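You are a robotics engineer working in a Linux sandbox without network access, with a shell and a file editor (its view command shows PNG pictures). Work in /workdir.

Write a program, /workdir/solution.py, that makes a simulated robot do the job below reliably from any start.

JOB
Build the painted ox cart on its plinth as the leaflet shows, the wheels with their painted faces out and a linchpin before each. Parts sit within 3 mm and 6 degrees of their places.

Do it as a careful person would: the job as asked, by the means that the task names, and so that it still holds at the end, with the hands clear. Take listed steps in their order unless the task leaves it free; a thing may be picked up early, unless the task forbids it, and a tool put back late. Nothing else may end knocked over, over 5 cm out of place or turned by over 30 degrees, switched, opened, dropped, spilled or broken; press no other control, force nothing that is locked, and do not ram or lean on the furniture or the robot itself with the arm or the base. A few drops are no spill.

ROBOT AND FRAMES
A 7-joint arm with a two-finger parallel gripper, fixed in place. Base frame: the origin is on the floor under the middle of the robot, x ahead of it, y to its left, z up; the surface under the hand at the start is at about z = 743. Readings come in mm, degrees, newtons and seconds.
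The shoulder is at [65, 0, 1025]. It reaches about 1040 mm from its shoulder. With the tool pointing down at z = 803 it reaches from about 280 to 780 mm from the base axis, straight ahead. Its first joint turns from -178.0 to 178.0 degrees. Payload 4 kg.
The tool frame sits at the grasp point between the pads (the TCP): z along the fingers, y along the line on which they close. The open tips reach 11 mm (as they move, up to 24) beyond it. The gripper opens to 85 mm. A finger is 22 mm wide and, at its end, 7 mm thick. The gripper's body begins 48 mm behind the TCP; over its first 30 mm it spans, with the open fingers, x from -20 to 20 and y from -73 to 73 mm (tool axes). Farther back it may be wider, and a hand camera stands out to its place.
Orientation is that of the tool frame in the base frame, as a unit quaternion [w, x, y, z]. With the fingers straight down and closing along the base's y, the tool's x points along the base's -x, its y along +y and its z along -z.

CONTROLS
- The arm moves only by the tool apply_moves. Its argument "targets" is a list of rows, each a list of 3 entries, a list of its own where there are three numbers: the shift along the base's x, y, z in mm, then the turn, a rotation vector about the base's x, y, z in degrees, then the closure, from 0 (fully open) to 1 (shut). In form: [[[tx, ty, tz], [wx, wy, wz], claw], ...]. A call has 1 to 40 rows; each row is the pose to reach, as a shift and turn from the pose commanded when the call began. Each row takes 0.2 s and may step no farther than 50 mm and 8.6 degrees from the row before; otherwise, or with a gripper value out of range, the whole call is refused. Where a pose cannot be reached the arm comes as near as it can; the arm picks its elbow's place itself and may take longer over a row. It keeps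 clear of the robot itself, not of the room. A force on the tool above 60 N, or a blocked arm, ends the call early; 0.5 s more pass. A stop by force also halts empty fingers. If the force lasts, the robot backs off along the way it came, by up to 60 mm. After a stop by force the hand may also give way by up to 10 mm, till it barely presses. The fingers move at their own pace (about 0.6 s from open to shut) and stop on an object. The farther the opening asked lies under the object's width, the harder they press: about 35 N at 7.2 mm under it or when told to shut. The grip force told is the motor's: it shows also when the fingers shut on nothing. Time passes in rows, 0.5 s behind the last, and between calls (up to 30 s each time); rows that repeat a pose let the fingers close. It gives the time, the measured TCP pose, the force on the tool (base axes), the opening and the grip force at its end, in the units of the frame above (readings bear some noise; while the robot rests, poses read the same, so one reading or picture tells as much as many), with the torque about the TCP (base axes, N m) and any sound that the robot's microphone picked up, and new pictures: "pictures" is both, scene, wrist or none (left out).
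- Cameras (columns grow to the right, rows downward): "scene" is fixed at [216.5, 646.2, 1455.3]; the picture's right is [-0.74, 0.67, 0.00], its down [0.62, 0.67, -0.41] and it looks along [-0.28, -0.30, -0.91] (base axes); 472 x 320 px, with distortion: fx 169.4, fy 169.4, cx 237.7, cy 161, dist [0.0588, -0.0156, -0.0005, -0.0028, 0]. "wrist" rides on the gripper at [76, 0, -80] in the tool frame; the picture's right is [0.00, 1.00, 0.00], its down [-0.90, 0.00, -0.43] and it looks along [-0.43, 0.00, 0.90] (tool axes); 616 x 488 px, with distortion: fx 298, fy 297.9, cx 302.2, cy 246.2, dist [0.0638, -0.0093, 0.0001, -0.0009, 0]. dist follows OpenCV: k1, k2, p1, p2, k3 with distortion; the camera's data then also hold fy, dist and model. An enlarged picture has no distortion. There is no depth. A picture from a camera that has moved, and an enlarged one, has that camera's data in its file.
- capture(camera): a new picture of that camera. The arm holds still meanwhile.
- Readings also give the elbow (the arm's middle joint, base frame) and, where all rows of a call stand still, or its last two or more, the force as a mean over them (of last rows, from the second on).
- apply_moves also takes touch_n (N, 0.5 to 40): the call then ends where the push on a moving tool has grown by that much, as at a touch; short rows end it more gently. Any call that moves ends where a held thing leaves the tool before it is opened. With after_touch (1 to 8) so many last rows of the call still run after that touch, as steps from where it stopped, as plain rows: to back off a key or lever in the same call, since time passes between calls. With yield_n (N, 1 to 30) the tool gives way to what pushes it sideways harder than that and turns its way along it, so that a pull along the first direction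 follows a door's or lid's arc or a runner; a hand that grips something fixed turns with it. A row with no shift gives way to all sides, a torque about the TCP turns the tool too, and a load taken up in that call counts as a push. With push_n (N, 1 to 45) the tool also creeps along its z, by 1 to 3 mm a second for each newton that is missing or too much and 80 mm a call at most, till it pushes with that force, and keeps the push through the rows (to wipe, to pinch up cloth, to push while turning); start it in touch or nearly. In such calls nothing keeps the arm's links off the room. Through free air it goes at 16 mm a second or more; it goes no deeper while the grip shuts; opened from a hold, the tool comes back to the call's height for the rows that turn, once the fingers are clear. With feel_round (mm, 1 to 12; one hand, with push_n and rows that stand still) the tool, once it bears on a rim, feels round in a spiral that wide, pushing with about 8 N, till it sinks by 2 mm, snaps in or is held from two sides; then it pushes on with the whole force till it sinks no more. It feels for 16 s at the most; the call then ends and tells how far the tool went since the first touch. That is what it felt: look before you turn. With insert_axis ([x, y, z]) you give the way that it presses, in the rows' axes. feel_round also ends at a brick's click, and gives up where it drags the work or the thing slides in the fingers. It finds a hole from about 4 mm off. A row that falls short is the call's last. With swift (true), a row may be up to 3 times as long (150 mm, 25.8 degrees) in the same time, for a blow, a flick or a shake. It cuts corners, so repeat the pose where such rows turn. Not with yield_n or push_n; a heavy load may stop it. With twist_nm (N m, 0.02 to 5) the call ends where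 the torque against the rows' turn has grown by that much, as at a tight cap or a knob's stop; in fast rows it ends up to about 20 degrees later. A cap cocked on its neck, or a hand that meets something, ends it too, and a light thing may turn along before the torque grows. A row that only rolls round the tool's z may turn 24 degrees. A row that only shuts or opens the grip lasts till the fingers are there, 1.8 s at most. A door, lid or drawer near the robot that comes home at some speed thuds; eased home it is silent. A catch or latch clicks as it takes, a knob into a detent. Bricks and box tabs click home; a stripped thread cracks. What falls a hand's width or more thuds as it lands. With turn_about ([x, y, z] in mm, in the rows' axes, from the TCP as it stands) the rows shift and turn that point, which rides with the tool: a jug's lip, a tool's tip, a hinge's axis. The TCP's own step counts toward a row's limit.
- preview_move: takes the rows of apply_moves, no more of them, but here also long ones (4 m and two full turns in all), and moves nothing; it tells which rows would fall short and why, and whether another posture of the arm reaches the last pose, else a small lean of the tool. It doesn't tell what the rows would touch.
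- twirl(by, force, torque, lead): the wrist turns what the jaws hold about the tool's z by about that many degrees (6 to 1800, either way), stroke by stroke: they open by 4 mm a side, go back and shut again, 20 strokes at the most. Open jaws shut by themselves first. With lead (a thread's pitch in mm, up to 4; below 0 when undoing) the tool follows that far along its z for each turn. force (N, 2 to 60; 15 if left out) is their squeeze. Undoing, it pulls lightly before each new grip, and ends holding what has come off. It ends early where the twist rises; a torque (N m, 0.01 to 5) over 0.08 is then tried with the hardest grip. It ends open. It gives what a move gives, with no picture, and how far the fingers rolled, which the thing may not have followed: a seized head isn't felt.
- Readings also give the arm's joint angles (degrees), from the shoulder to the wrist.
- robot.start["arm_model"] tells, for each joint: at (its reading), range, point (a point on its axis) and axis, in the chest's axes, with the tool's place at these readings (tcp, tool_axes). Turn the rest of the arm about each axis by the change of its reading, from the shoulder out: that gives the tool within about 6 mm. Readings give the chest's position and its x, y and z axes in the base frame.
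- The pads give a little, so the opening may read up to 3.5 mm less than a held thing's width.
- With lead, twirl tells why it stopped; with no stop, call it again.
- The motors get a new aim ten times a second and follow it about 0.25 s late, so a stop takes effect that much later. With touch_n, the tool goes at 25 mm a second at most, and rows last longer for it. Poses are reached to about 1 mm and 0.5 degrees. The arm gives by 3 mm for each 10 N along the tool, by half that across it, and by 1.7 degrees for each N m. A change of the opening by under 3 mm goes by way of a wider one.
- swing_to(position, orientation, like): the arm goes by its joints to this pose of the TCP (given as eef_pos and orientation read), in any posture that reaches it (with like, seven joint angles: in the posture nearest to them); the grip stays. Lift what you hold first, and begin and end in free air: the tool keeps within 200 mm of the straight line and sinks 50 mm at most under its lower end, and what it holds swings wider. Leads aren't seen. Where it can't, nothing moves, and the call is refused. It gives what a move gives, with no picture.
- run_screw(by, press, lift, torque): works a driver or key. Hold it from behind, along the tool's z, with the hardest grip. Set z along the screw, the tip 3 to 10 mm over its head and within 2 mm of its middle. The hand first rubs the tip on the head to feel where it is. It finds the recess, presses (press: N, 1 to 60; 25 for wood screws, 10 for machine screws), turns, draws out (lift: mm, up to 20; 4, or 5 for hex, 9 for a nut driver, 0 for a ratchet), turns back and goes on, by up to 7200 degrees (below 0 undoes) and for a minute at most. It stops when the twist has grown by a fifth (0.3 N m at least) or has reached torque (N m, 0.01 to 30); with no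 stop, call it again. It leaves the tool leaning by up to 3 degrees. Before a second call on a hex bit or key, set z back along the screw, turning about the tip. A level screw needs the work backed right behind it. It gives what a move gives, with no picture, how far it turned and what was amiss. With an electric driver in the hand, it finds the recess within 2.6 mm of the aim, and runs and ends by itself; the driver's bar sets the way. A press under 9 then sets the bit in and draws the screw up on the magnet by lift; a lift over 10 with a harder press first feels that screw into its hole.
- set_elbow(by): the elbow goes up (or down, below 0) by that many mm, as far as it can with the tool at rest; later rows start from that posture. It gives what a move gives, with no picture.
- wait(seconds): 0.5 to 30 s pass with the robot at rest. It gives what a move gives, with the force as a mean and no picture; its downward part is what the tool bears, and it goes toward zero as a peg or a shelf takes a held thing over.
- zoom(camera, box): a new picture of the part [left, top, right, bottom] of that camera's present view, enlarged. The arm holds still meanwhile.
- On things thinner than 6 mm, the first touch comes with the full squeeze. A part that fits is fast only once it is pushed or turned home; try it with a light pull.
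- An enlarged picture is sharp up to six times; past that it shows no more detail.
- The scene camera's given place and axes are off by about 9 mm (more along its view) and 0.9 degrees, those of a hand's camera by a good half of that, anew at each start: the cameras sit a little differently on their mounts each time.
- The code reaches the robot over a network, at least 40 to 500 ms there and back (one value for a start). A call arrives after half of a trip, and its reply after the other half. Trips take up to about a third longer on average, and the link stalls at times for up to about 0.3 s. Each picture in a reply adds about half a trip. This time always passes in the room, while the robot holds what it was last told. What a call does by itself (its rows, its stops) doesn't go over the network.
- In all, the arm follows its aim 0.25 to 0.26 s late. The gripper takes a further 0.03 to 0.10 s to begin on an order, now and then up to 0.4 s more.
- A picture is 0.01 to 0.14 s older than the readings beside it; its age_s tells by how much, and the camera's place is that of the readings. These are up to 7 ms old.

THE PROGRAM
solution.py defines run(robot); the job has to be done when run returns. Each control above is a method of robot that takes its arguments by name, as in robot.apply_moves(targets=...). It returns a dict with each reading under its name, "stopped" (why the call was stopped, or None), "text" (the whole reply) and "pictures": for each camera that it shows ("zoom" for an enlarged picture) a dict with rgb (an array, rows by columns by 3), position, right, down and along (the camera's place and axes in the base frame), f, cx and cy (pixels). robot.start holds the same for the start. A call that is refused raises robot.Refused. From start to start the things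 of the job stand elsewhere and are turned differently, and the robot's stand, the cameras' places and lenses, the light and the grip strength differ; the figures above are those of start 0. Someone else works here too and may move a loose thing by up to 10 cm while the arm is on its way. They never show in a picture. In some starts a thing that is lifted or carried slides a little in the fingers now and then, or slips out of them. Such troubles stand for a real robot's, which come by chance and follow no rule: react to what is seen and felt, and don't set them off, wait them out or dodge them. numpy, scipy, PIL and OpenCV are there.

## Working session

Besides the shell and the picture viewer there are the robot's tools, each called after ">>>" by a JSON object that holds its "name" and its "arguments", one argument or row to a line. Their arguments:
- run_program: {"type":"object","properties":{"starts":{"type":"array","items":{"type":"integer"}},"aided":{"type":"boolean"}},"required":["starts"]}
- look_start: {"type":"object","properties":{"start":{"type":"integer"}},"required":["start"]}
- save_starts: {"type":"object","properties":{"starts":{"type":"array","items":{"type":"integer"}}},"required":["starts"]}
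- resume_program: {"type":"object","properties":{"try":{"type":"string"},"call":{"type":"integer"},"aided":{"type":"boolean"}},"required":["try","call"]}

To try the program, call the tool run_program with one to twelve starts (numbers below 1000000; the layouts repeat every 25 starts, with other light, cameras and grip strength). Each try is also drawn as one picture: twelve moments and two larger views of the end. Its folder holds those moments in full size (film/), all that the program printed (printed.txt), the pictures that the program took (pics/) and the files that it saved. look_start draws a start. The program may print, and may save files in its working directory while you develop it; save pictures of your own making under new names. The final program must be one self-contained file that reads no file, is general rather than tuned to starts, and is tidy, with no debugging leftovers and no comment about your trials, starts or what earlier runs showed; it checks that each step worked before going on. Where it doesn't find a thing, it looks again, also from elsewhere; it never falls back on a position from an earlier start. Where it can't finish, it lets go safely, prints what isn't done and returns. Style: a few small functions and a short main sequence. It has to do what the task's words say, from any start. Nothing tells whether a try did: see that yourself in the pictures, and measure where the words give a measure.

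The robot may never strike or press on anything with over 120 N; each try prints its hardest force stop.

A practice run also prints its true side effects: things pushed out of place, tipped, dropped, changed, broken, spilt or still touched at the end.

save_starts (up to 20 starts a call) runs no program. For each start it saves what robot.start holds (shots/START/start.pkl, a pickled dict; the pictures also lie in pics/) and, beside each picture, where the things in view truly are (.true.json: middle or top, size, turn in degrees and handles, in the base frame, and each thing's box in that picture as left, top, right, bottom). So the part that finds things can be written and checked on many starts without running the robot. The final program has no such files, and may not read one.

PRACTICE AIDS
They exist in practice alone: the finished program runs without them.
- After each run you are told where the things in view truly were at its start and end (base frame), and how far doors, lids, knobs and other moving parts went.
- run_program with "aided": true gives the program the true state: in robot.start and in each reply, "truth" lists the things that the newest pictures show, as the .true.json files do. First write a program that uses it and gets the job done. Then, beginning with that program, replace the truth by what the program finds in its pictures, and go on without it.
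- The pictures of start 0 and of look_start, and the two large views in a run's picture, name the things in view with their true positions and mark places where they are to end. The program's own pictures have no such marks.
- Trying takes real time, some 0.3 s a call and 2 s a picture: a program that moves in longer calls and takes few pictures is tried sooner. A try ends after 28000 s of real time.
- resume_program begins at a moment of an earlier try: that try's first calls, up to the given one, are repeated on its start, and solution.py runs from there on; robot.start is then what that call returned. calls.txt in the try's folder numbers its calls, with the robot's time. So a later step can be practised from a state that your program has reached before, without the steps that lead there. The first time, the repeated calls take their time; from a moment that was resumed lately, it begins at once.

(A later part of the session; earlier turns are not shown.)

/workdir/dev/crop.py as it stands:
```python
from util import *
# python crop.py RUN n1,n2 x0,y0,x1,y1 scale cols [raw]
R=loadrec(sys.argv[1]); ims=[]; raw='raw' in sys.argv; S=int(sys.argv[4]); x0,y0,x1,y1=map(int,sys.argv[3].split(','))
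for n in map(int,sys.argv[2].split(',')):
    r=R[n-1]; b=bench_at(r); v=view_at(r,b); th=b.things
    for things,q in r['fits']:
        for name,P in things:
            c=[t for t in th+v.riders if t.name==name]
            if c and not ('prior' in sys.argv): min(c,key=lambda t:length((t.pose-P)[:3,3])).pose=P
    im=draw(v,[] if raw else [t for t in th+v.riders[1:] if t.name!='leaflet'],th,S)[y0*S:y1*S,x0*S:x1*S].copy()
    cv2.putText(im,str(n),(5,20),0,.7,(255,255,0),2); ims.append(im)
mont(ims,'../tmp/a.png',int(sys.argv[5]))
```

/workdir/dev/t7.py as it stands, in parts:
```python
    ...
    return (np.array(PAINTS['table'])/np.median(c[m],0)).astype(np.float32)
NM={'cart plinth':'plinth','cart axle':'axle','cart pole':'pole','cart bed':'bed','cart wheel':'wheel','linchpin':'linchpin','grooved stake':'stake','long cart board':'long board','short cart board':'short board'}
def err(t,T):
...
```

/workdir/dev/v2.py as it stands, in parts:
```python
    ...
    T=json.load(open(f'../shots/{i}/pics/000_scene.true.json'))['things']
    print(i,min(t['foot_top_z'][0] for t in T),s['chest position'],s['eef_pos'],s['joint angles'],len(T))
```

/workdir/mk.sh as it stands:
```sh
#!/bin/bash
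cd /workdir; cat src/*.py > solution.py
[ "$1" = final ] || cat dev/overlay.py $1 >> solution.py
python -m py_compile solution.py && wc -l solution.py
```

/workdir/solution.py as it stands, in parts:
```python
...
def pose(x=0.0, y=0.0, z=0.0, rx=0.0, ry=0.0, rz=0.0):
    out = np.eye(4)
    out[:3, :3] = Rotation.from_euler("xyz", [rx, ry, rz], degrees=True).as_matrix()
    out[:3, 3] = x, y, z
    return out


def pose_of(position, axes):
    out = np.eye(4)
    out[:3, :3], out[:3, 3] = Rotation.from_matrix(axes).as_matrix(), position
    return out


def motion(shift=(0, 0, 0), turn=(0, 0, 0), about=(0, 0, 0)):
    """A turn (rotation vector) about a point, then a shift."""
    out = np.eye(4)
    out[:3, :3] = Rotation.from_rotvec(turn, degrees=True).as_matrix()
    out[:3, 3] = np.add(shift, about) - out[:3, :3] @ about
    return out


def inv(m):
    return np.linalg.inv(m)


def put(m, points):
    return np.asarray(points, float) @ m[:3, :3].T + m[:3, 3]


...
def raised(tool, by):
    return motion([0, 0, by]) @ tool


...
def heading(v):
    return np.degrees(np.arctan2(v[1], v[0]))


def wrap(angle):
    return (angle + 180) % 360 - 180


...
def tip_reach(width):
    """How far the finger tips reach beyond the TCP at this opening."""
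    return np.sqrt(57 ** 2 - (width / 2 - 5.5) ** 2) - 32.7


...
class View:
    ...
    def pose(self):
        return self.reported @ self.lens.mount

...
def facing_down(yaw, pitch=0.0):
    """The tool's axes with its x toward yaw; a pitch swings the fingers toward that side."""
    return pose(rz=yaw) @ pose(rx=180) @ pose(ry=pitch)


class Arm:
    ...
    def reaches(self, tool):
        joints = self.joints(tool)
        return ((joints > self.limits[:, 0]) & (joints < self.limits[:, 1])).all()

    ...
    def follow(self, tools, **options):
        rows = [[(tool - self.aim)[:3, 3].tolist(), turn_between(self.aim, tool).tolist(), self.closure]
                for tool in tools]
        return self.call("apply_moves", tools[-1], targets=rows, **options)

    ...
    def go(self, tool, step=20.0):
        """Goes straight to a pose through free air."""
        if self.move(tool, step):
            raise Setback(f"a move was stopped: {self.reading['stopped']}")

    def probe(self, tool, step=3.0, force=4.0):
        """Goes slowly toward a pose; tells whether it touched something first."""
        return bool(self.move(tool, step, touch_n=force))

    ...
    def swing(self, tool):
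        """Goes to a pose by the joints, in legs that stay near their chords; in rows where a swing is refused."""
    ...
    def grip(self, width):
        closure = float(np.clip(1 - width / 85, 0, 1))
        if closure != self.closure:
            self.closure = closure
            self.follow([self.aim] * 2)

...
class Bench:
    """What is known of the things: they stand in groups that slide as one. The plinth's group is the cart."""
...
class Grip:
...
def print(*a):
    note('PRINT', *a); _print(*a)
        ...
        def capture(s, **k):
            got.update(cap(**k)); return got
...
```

```bash
cd /workdir/dev; python crop.py 020_start1 91,92,93,97,98,99,100,101,137,138,139,140,141,142 250,60,370,440 2 7 raw; awk '{n=substr($2,2)+0} n>=330 && n<=368 || n>=496 && n<=513' ../runs/020_start1/log.txt | grep -v "fit\|TEXT" | cut -c1-200
```

```text
 648.3 c330   look 90
 650.7 c331    . apply (1, [-1.6, -1.7, -8.4], 1.0)  [513.7 307.1 990.1 | -179.9 -1.0 44.6] e [ 0.1  0.  -0.4] w4.8 F [-0.3, 0.2, 0.4] 
 650.7 c332   look 91
 653.1 c333    . apply (1, [0.7, 0.4, -1.6], 1.0)  [514.8 307.1 988.3 | -179.8 -0.3 44.5] e [ 0.5 -0.4 -0.6] w4.8 F [0.3, 0.9, -0.1] 
 661.0 c334    . apply (40, [0.0, 0.0, -65.5], 1.0) {'touch_n': 3} [514.7 307.2 934.1 | -179.8 -0.4 44.4] e [ 0.4 -0.3 10.7] w4.8 F [0.2, 0.4, -1.0] stopped in row 35: the force on the tool changed by
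 670.4 c335    . apply (2, [0.0, 0.0, 0.0], 1.0) {'push_n': 2.5, 'feel_round': 3, 'insert_axis': [0.0, 0.0, -0.9999999999999943]} [518.2 311.6 927.4 | -179.8 1.5 44.7] e [ 3.9  4.1 -6.7] w4.8 F [1.0, 
 670.4 c336   look 92
 670.4 c336 gap 8.23 1.21 [1.9 0.3 1.2 | -0.0 1.8 -0.1]
 672.8 c337    . apply (2, [0.0, 0.0, 0.0], 0.75)  [518.2 312.0 927.5 | -179.7 1.6 44.7] e [0.  0.4 0.1] w20.9 F [0.7, 0.8, -0.4] 
 675.0 c338    . apply (7, [0.1, -0.1, 25.0], 0.75) {'touch_n': 8} [518.5 312.7 953.0 | -179.8 1.5 44.7] e [0.2 1.2 0.6] w20.9 F [-0.2, 0.5, -0.6] 
 676.2 c339    . apply (2, [0.0, 0.0, 24.5], 0.75)  [517.4 312.0 977.0 | -179.8 1.5 44.7] e [-0.9  0.5  0.1] w20.9 F [-0.2, -0.4, 0.0] 
 676.2 c340   look 93
 676.2 c340 confirm 0.94 5.30 [2.5 0.6 1.3 | -0.0 1.8 0.0]
 679.9 c341    . swing   [517.8 312.4 1020.1 | 179.9 -10.0 74.3] e [-0.2  0.2  0.5] w20.9 F [-0.2, 0.9, -0.1] 
 679.9 c342   look 94
 685.9 c343    . swing   [518.0 312.6 1019.9 | 179.9 -9.9 -5.4] e [-0.   0.4  0.3] w20.9 F [0.3, -1.1, -0.1] 
 685.9 c344   look 95
 685.9 c344 confirm 0.84 4.42 [2.3 0.4 0.4 | -0.2 1.7 0.3]
 685.9 c344 PRINT Setback: the long board did not stay on its seat.
 688.2 c345    . apply (3, [0.0, 0.0, 0.0], 0.75)  [518.1 312.5 1019.9 | 179.9 -9.9 -5.4] e [0.1 0.3 0.3] w20.9 F [-0.2, 0.2, -0.5] 
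 688.2 c345 plan long board 0.00 [518.5 312.8 927.9 | 179.8 1.7 44.8] 5 21 [0.0 -0.0 0.0 | 0.0 0.0 -0.0] True
 692.2 c346    . swing   [518.3 312.8 1015.9 | 179.7 1.5 44.8] e [-0.2  0.  -0.3] w20.9 F [0.3, -0.2, 0.0] 
 692.2 c347   look 96
 694.2 c348    . apply (4, [-1.4, -1.5, -62.0], 0.75)  [518.1 311.7 954.1 | 179.7 1.5 44.7] e [ 1.   0.4 -0.1] w20.9 F [-0.4, 0.5, 0.3] 
 694.2 c349   look 97
 695.7 c350    . apply (1, [0.0, 0.1, -4.0], 0.75)  [517.5 311.3 949.8 | 179.7 1.5 44.7] e [ 0.4 -0.2 -0.4] w20.9 F [-0.2, -0.2, 0.0] 
 698.1 c351    . apply (8, [0.1, -0.1, -22.3], 0.75) {'touch_n': 4.0} [516.6 311.1 927.4 | 179.7 1.6 44.7] e [-0.6 -0.3 -0.5] w20.9 F [-0.2, -0.2, 0.6] 
 699.5 c352    . apply (2, [0.0, 0.0, 0.0], 1.0)  [516.7 311.1 927.7 | 179.7 1.5 44.7] e [-0.5 -0.3 -0.2] w4.8 F [-0.2, -0.3, 0.8] 
 701.6 c353    . apply (7, [-0.1, 0.1, 25.0], 1.0)  [517.9 311.1 953.1 | 179.7 1.5 44.7] e [ 0.8 -0.4  0.2] w4.8 F [0.3, -0.2, -0.4] 
 705.8 c354    . apply (16, [-140.5, -95.7, 265.5], 1.0)  [375.8 214.2 1218.2 | 179.7 1.5 44.7] e [-0.8 -1.5 -0.2] w4.8 F [-0.1, 0.5, 0.2] 
 707.1 c355    . swing   [376.9 280.1 1216.9 | -179.7 0.0 44.6] e [-0.1  0.3  0.4] w4.8 F [0.3, 0.1, 0.0] 
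 710.3 c356    . apply (12, [90.0, 79.4, -195.0], 1.0)  [466.9 358.6 1022.2 | -179.9 -0.0 44.6] e [-0.  -0.6  0.7] w4.8 F [-0.2, 0.3, -0.6] 
 710.3 c357   look 98
 712.7 c358    . apply (4, [47.8, -50.9, -10.2], 1.0)  [514.5 307.4 1011.4 | 179.9 0.1 44.0] e [-0.2 -0.9  0. ] w4.8 F [1.0, -0.4, -1.6] 
 713.8 c359    . apply (1, [-0.4, -0.2, -12.0], 1.0)  [514.3 307.4 999.1 | -180.0 0.6 44.2] e [-0.  -0.7 -0.3] w4.8 F [0.2, -0.6, -0.6] 
 713.8 c360   look 99
 716.2 c361    . apply (1, [-5.4, -5.6, -6.6], 1.0)  [508.4 302.1 992.7 | -180.0 0.6 44.2] e [-0.5 -0.5 -0. ] w4.8 F [-0.1, -0.4, -0.8] 
 716.2 c362   look 100
 718.5 c363    . apply (1, [0.0, 0.0, -1.9], 1.0)  [508.5 302.2 990.2 | -180.0 0.6 44.2] e [-0.4 -0.4 -0.6] w4.8 F [0.0, -0.2, 0.0] 
 725.2 c364    . apply (40, [0.0, 0.0, -65.5], 1.0) {'touch_n': 3} [509.2 303.1 945.9 | -180.0 0.6 44.2] e [ 0.3  0.5 20.6] w4.8 F [-0.2, 1.0, 0.3] stopped in row 30: the force on the tool changed by 
 742.5 c365    . apply (2, [0.0, 0.0, 0.0], 1.0) {'push_n': 2.5, 'feel_round': 3, 'insert_axis': [0.0, 0.0, -0.9999999999999937]} [510.1 303.6 944.3 | -179.8 0.5 44.7] e [ 1.2  1.  -1.6] w4.8 F [1.7, 
 742.5 c366   look 101
 742.5 c366 gap 18.10 16.62 [-5.8 0.8 16.6 | 0.3 -0.9 0.0]
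 748.1 c367    . apply (18, [0.0, 0.0, 53.4], 1.0) {'touch_n': 15} [509.1 304.0 997.0 | -179.9 0.5 43.9] e [ 0.2  1.4 -2.3] w4.8 F [-0.2, -0.4, -0.1] 
 748.1 c367 PRINT Setback: the long board does not go home.
 749.5 c368    . apply (3, [0.0, 0.0, 0.0], 1.0)  [509.1 303.8 996.9 | -179.8 0.5 43.9] e [ 0.2  1.2 -2.4] w4.8 F [-0.1, -0.1, 0.2] 
1082.7 c496    . apply (1, [0.0, 0.0, 20.0], 1.0)  [303.0 554.7 860.0 | 179.9 -0.1 -14.8] e [-0.6 -0.6 -0.7] w4.8 F [0.4, -1.3, -0.1] 
1085.1 c497    . apply (8, [0.0, 0.0, 155.8], 1.0)  [305.3 554.3 1016.7 | 179.9 -0.1 -14.8] e [ 1.7 -1.   0.2] w4.8 F [0.6, -0.2, -0.2] 
1087.4 c498    . swing   [483.4 340.3 1021.5 | -180.0 0.3 -45.2] e [ 0.1 -0.2 -0. ] w4.8 F [0.4, 0.7, -0.4] 
1087.4 c499   look 138
1090.0 c500    . apply (4, [50.5, 48.6, -9.0], 1.0)  [534.7 389.4 1012.8 | 179.6 -1.2 -45.7] e [0.9 0.3 0.3] w4.8 F [0.8, -0.1, -0.2] 
1090.9 c501    . apply (1, [0.3, 0.3, -12.0], 1.0)  [534.4 388.7 1001.4 | 179.6 -1.2 -45.7] e [ 0.3 -0.6  0.9] w4.8 F [-0.3, -0.4, 0.4] 
1090.9 c502   look 139
1092.7 c503    . apply (1, [-0.7, -0.2, -7.2], 1.0)  [533.5 388.6 994.3 | 179.9 -1.9 -45.1] e [ 0.1 -0.6  1. ] w4.8 F [-0.4, -0.6, -0.4] 
1092.7 c504   look 140
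1095.3 c505    . apply (1, [-0.4, -0.0, -2.0], 1.0)  [533.2 389.8 991.7 | 179.9 -1.9 -45.2] e [0.3 0.7 0.4] w4.8 F [0.5, -0.1, -0.5] 
1097.4 c506    . apply (40, [0.0, 0.0, -65.5], 1.0) {'touch_n': 3} [532.8 389.3 986.7 | 179.9 -1.9 -45.2] e [-0.1  0.2 60.9] w4.8 F [-0.3, 0.4, 0.2] stopped in row 6: the force on the tool changed by 
1114.8 c507    . apply (2, [0.0, 0.0, 0.0], 1.0) {'push_n': 2.5, 'feel_round': 3, 'insert_axis': [0.0, 0.0, -0.9999999999999896]} [533.5 389.0 985.0 | -180.0 -1.7 -46.7] e [ 0.6 -0.1 -1.7] w4.8 F [0.1
1114.8 c508   look 141
1114.8 c508 gap 58.38 49.91 [-0.0 -0.4 49.9 | 0.2 -0.2 -1.2]
1117.2 c509    . apply (1, [0.9, -0.2, 0.8], 1.0)  [534.8 388.2 985.5 | 179.9 -1.8 -46.0] e [ 0.9 -0.7 -2. ] w4.8 F [-0.2, 0.6, 1.1] 
1118.8 c510    . apply (40, [0.0, 0.0, -54.9], 1.0) {'touch_n': 3} [534.7 388.1 984.1 | -179.9 -1.7 -46.1] e [ 0.8 -0.8 51.5] w4.8 F [0.1, 0.4, 0.3] stopped in row 4: the force on the tool changed by 
1134.8 c511    . apply (2, [0.0, 0.0, 0.0], 1.0) {'push_n': 2.5, 'feel_round': 3, 'insert_axis': [0.0, 0.0, -0.9999999999999895]} [530.1 385.4 938.8 | 177.4 -1.9 -46.9] e [ -3.8  -3.5 -45.3] w4.8 F [-
1134.8 c512   look 142
1134.8 c512 gap 49.02 4.23 [0.8 -8.7 4.2 | -2.5 -0.5 -2.1]
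1140.9 c513    . apply (22, [0.0, 0.0, 65.8], 1.0) {'touch_n': 15} [531.5 385.3 1003.7 | 177.4 -1.9 -47.0] e [ 1.4 -0.1 -0.9] w4.8 F [0.2, -0.5, -0.3] 
1140.9 c513 PRINT Setback: the short board does not go home.
```

View /workdir/tmp/a.png

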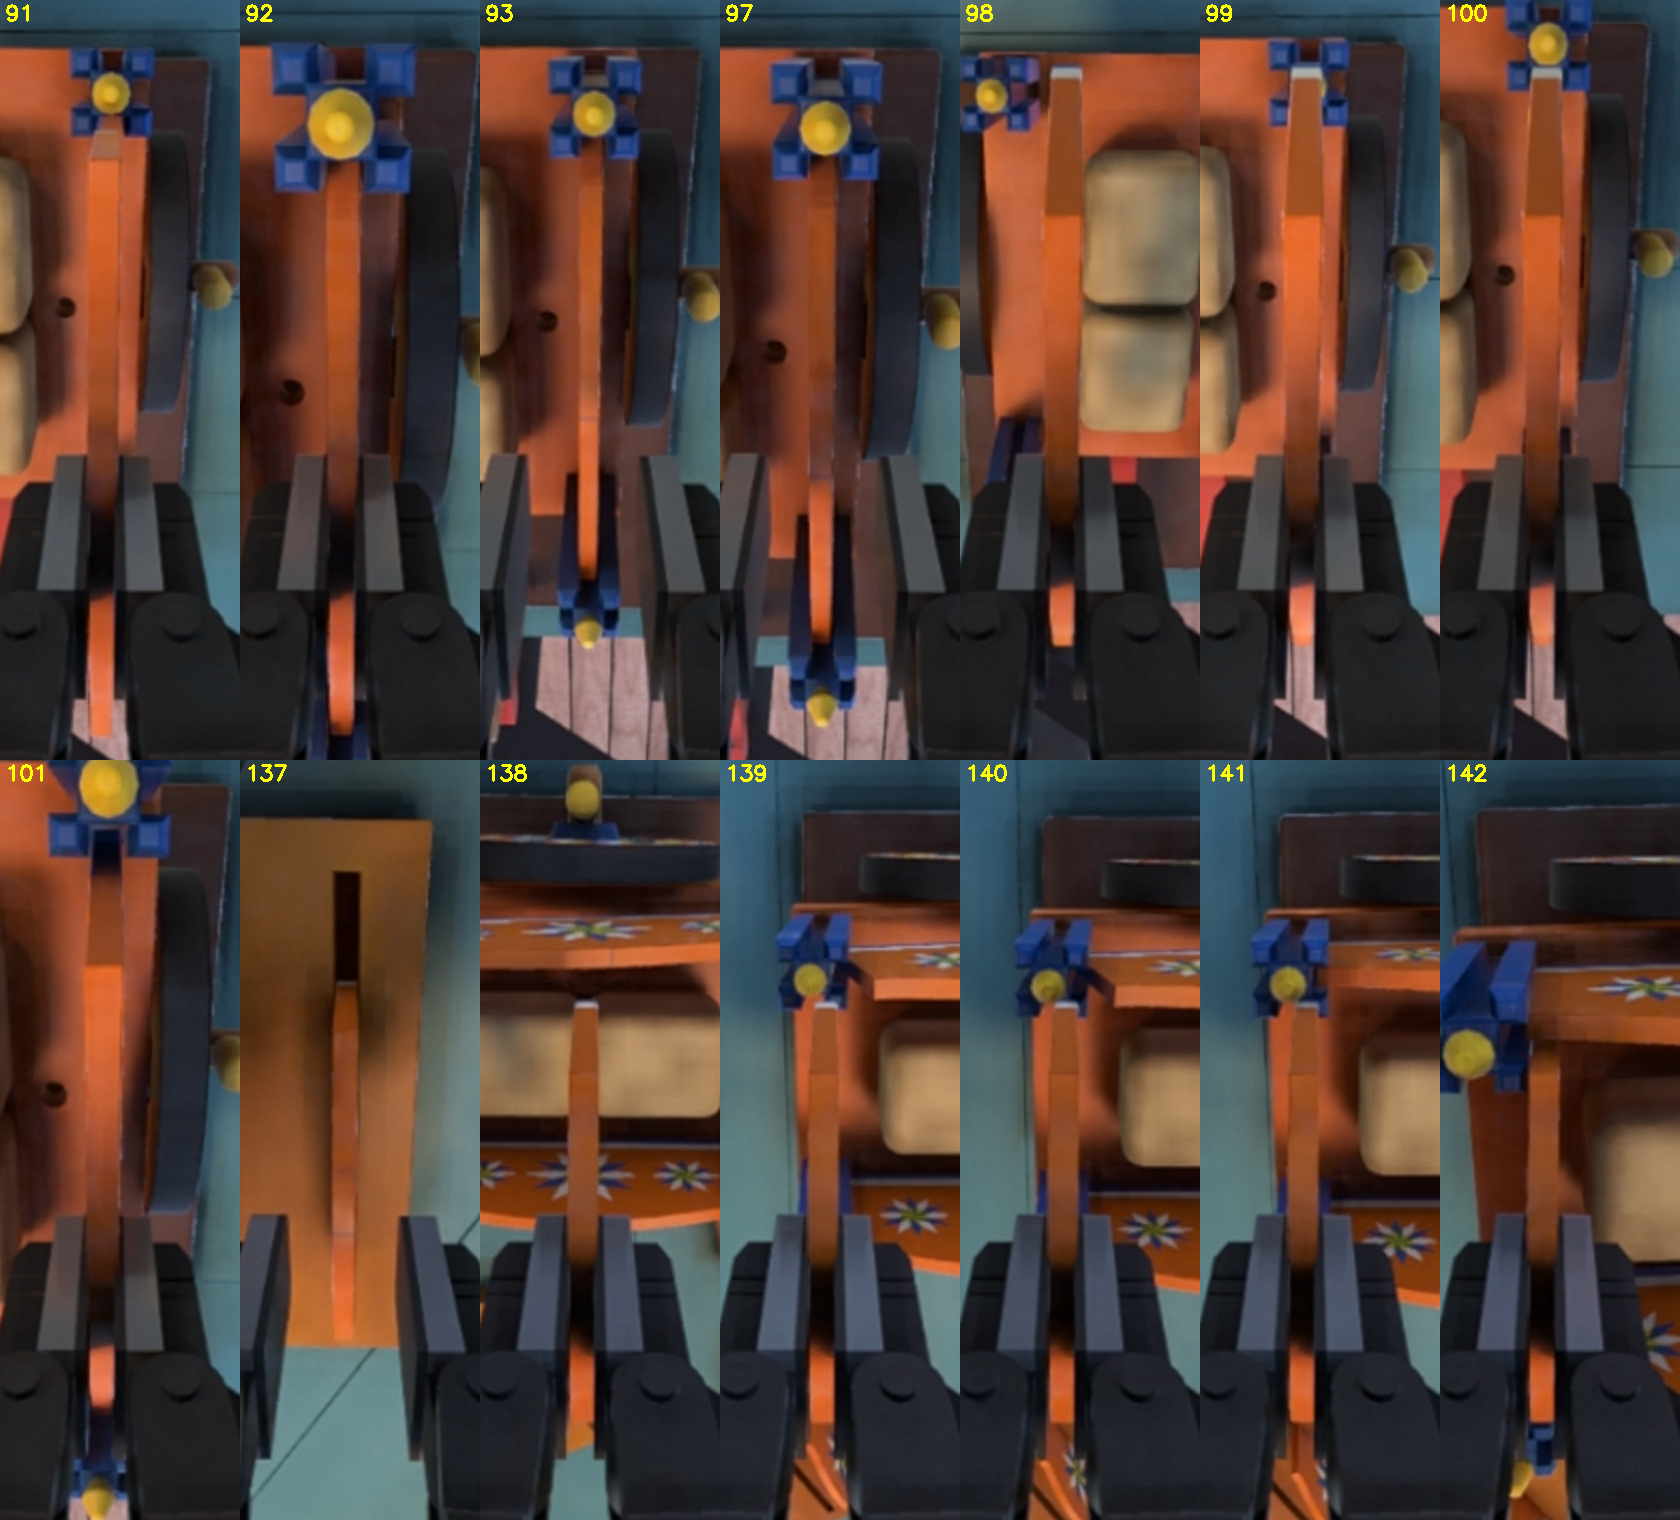

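```bash
cd /workdir; cat > dev/e_slip.py <<'E'

import json
def _run(robot):
    b = Bench(robot); arm = b.arm; out = open('slips.txt', 'w')
    def truth(cam='wrist'):
        t = robot.capture(camera=cam)['truth']
        return t['things'] if isinstance(t, dict) else t
    def find(T, name): return next((t for t in T if t['name'] == name), None)
    T0 = robot.start['truth']; T0 = T0['things'] if isinstance(T0, dict) else T0
    spec = {'cart axle': (20, 0, (5, 17)), 'cart bed': (40, 90, (20, 38)), 'cart pole': (16, 90, (3, 3)), 'ox yoke': (16, 0, (4, 12))}
    last = {n: find(T0, n) for n in spec}
    def over(tool):
        arm.go(pose_of(np.r_[arm.aim[:2, 3], 930], arm.aim[:3, :3])); arm.swing(pose_of(np.r_[tool[:2, 3], 930], tool[:3, :3]))
    k = 0
    for rnd in range(12):
        for name, (w, dy, tips) in spec.items():
            t = last[name]
            if not t or abs(t['tilt']) > 5 or k >= 16: continue
            def tool_for(t):
                az = heading(np.array(t['centre']) - arm.shoulder); yaw = az + wrap(2 * (t['yaw'] + dy - az)) / 2
                return motion([*t['centre'][:2], 743 + tips[rnd % 2] + tip_reach(w)]) @ facing_down(yaw)
            tool = tool_for(t)
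            if not (arm.reaches(tool) and arm.reaches(pose_of(np.r_[tool[:2, 3], 930], tool[:3, :3]))): continue
            k += 1
            try:
                arm.grip(w + 20); over(tool); t = last[name] = find(truth(), name) or t; tool = tool_for(t)
                arm.go(raised(tool, 50)); arm.probe(tool, 6); arm.grip(0); t0 = arm.reading['time']; w0 = arm.width
                def rel(t): return (put(inv(arm.pose), t['centre']) - r0).round(0).tolist(), t['tilt'], round(wrap(t['yaw'] - heading(arm.pose[:2, 0]) - y0))
                r0 = put(inv(arm.pose), t['centre']); y0 = t['yaw'] - heading(arm.pose[:2, 0]); line = '%s tip%d w%.1f' % (name, tips[rnd % 2], w0)
                try:
                    arm.go(raised(tool, 25), 4); arm.go(raised(tool, 140))
                    for rep in range(2):
                        arm.go(motion([-40, -30, 140]) @ tool, 6); arm.go(raised(tool, 140), 6)
                        t = find(truth(), name); line += ' | %.0fs %s' % (arm.reading['time'] - t0, t and rel(t))
                    arm.go(raised(tool, 30)); arm.probe(raised(tool, -3), 4)
                except Setback as s:
                    line += ' DROP at %.1fs z%.0f w%.1f %s' % (arm.reading['time'] - t0, arm.pose[2, 3] - tool[2, 3], arm.width, str(s)[20:60])
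                    arm.follow([arm.aim] * 5); t = last[name] = find(truth(), name); line += ' -> %s' % (t and [t['centre'], t['tilt'], t['foot_top_z']])
                arm.grip(w + 20); out.write(line + '\n'); out.flush()
            except Setback as s:
                out.write('ERR %s\n' % s); out.flush()
E
./mk.sh dev/e_slip.py; python - <<'E'
s=open('/workdir/solution.py').read()
print(s.count('_run = run'), s.rfind('def _run(robot)')>s.rfind('_run = run'))
E
```

```text
1476 solution.py
1 True
```

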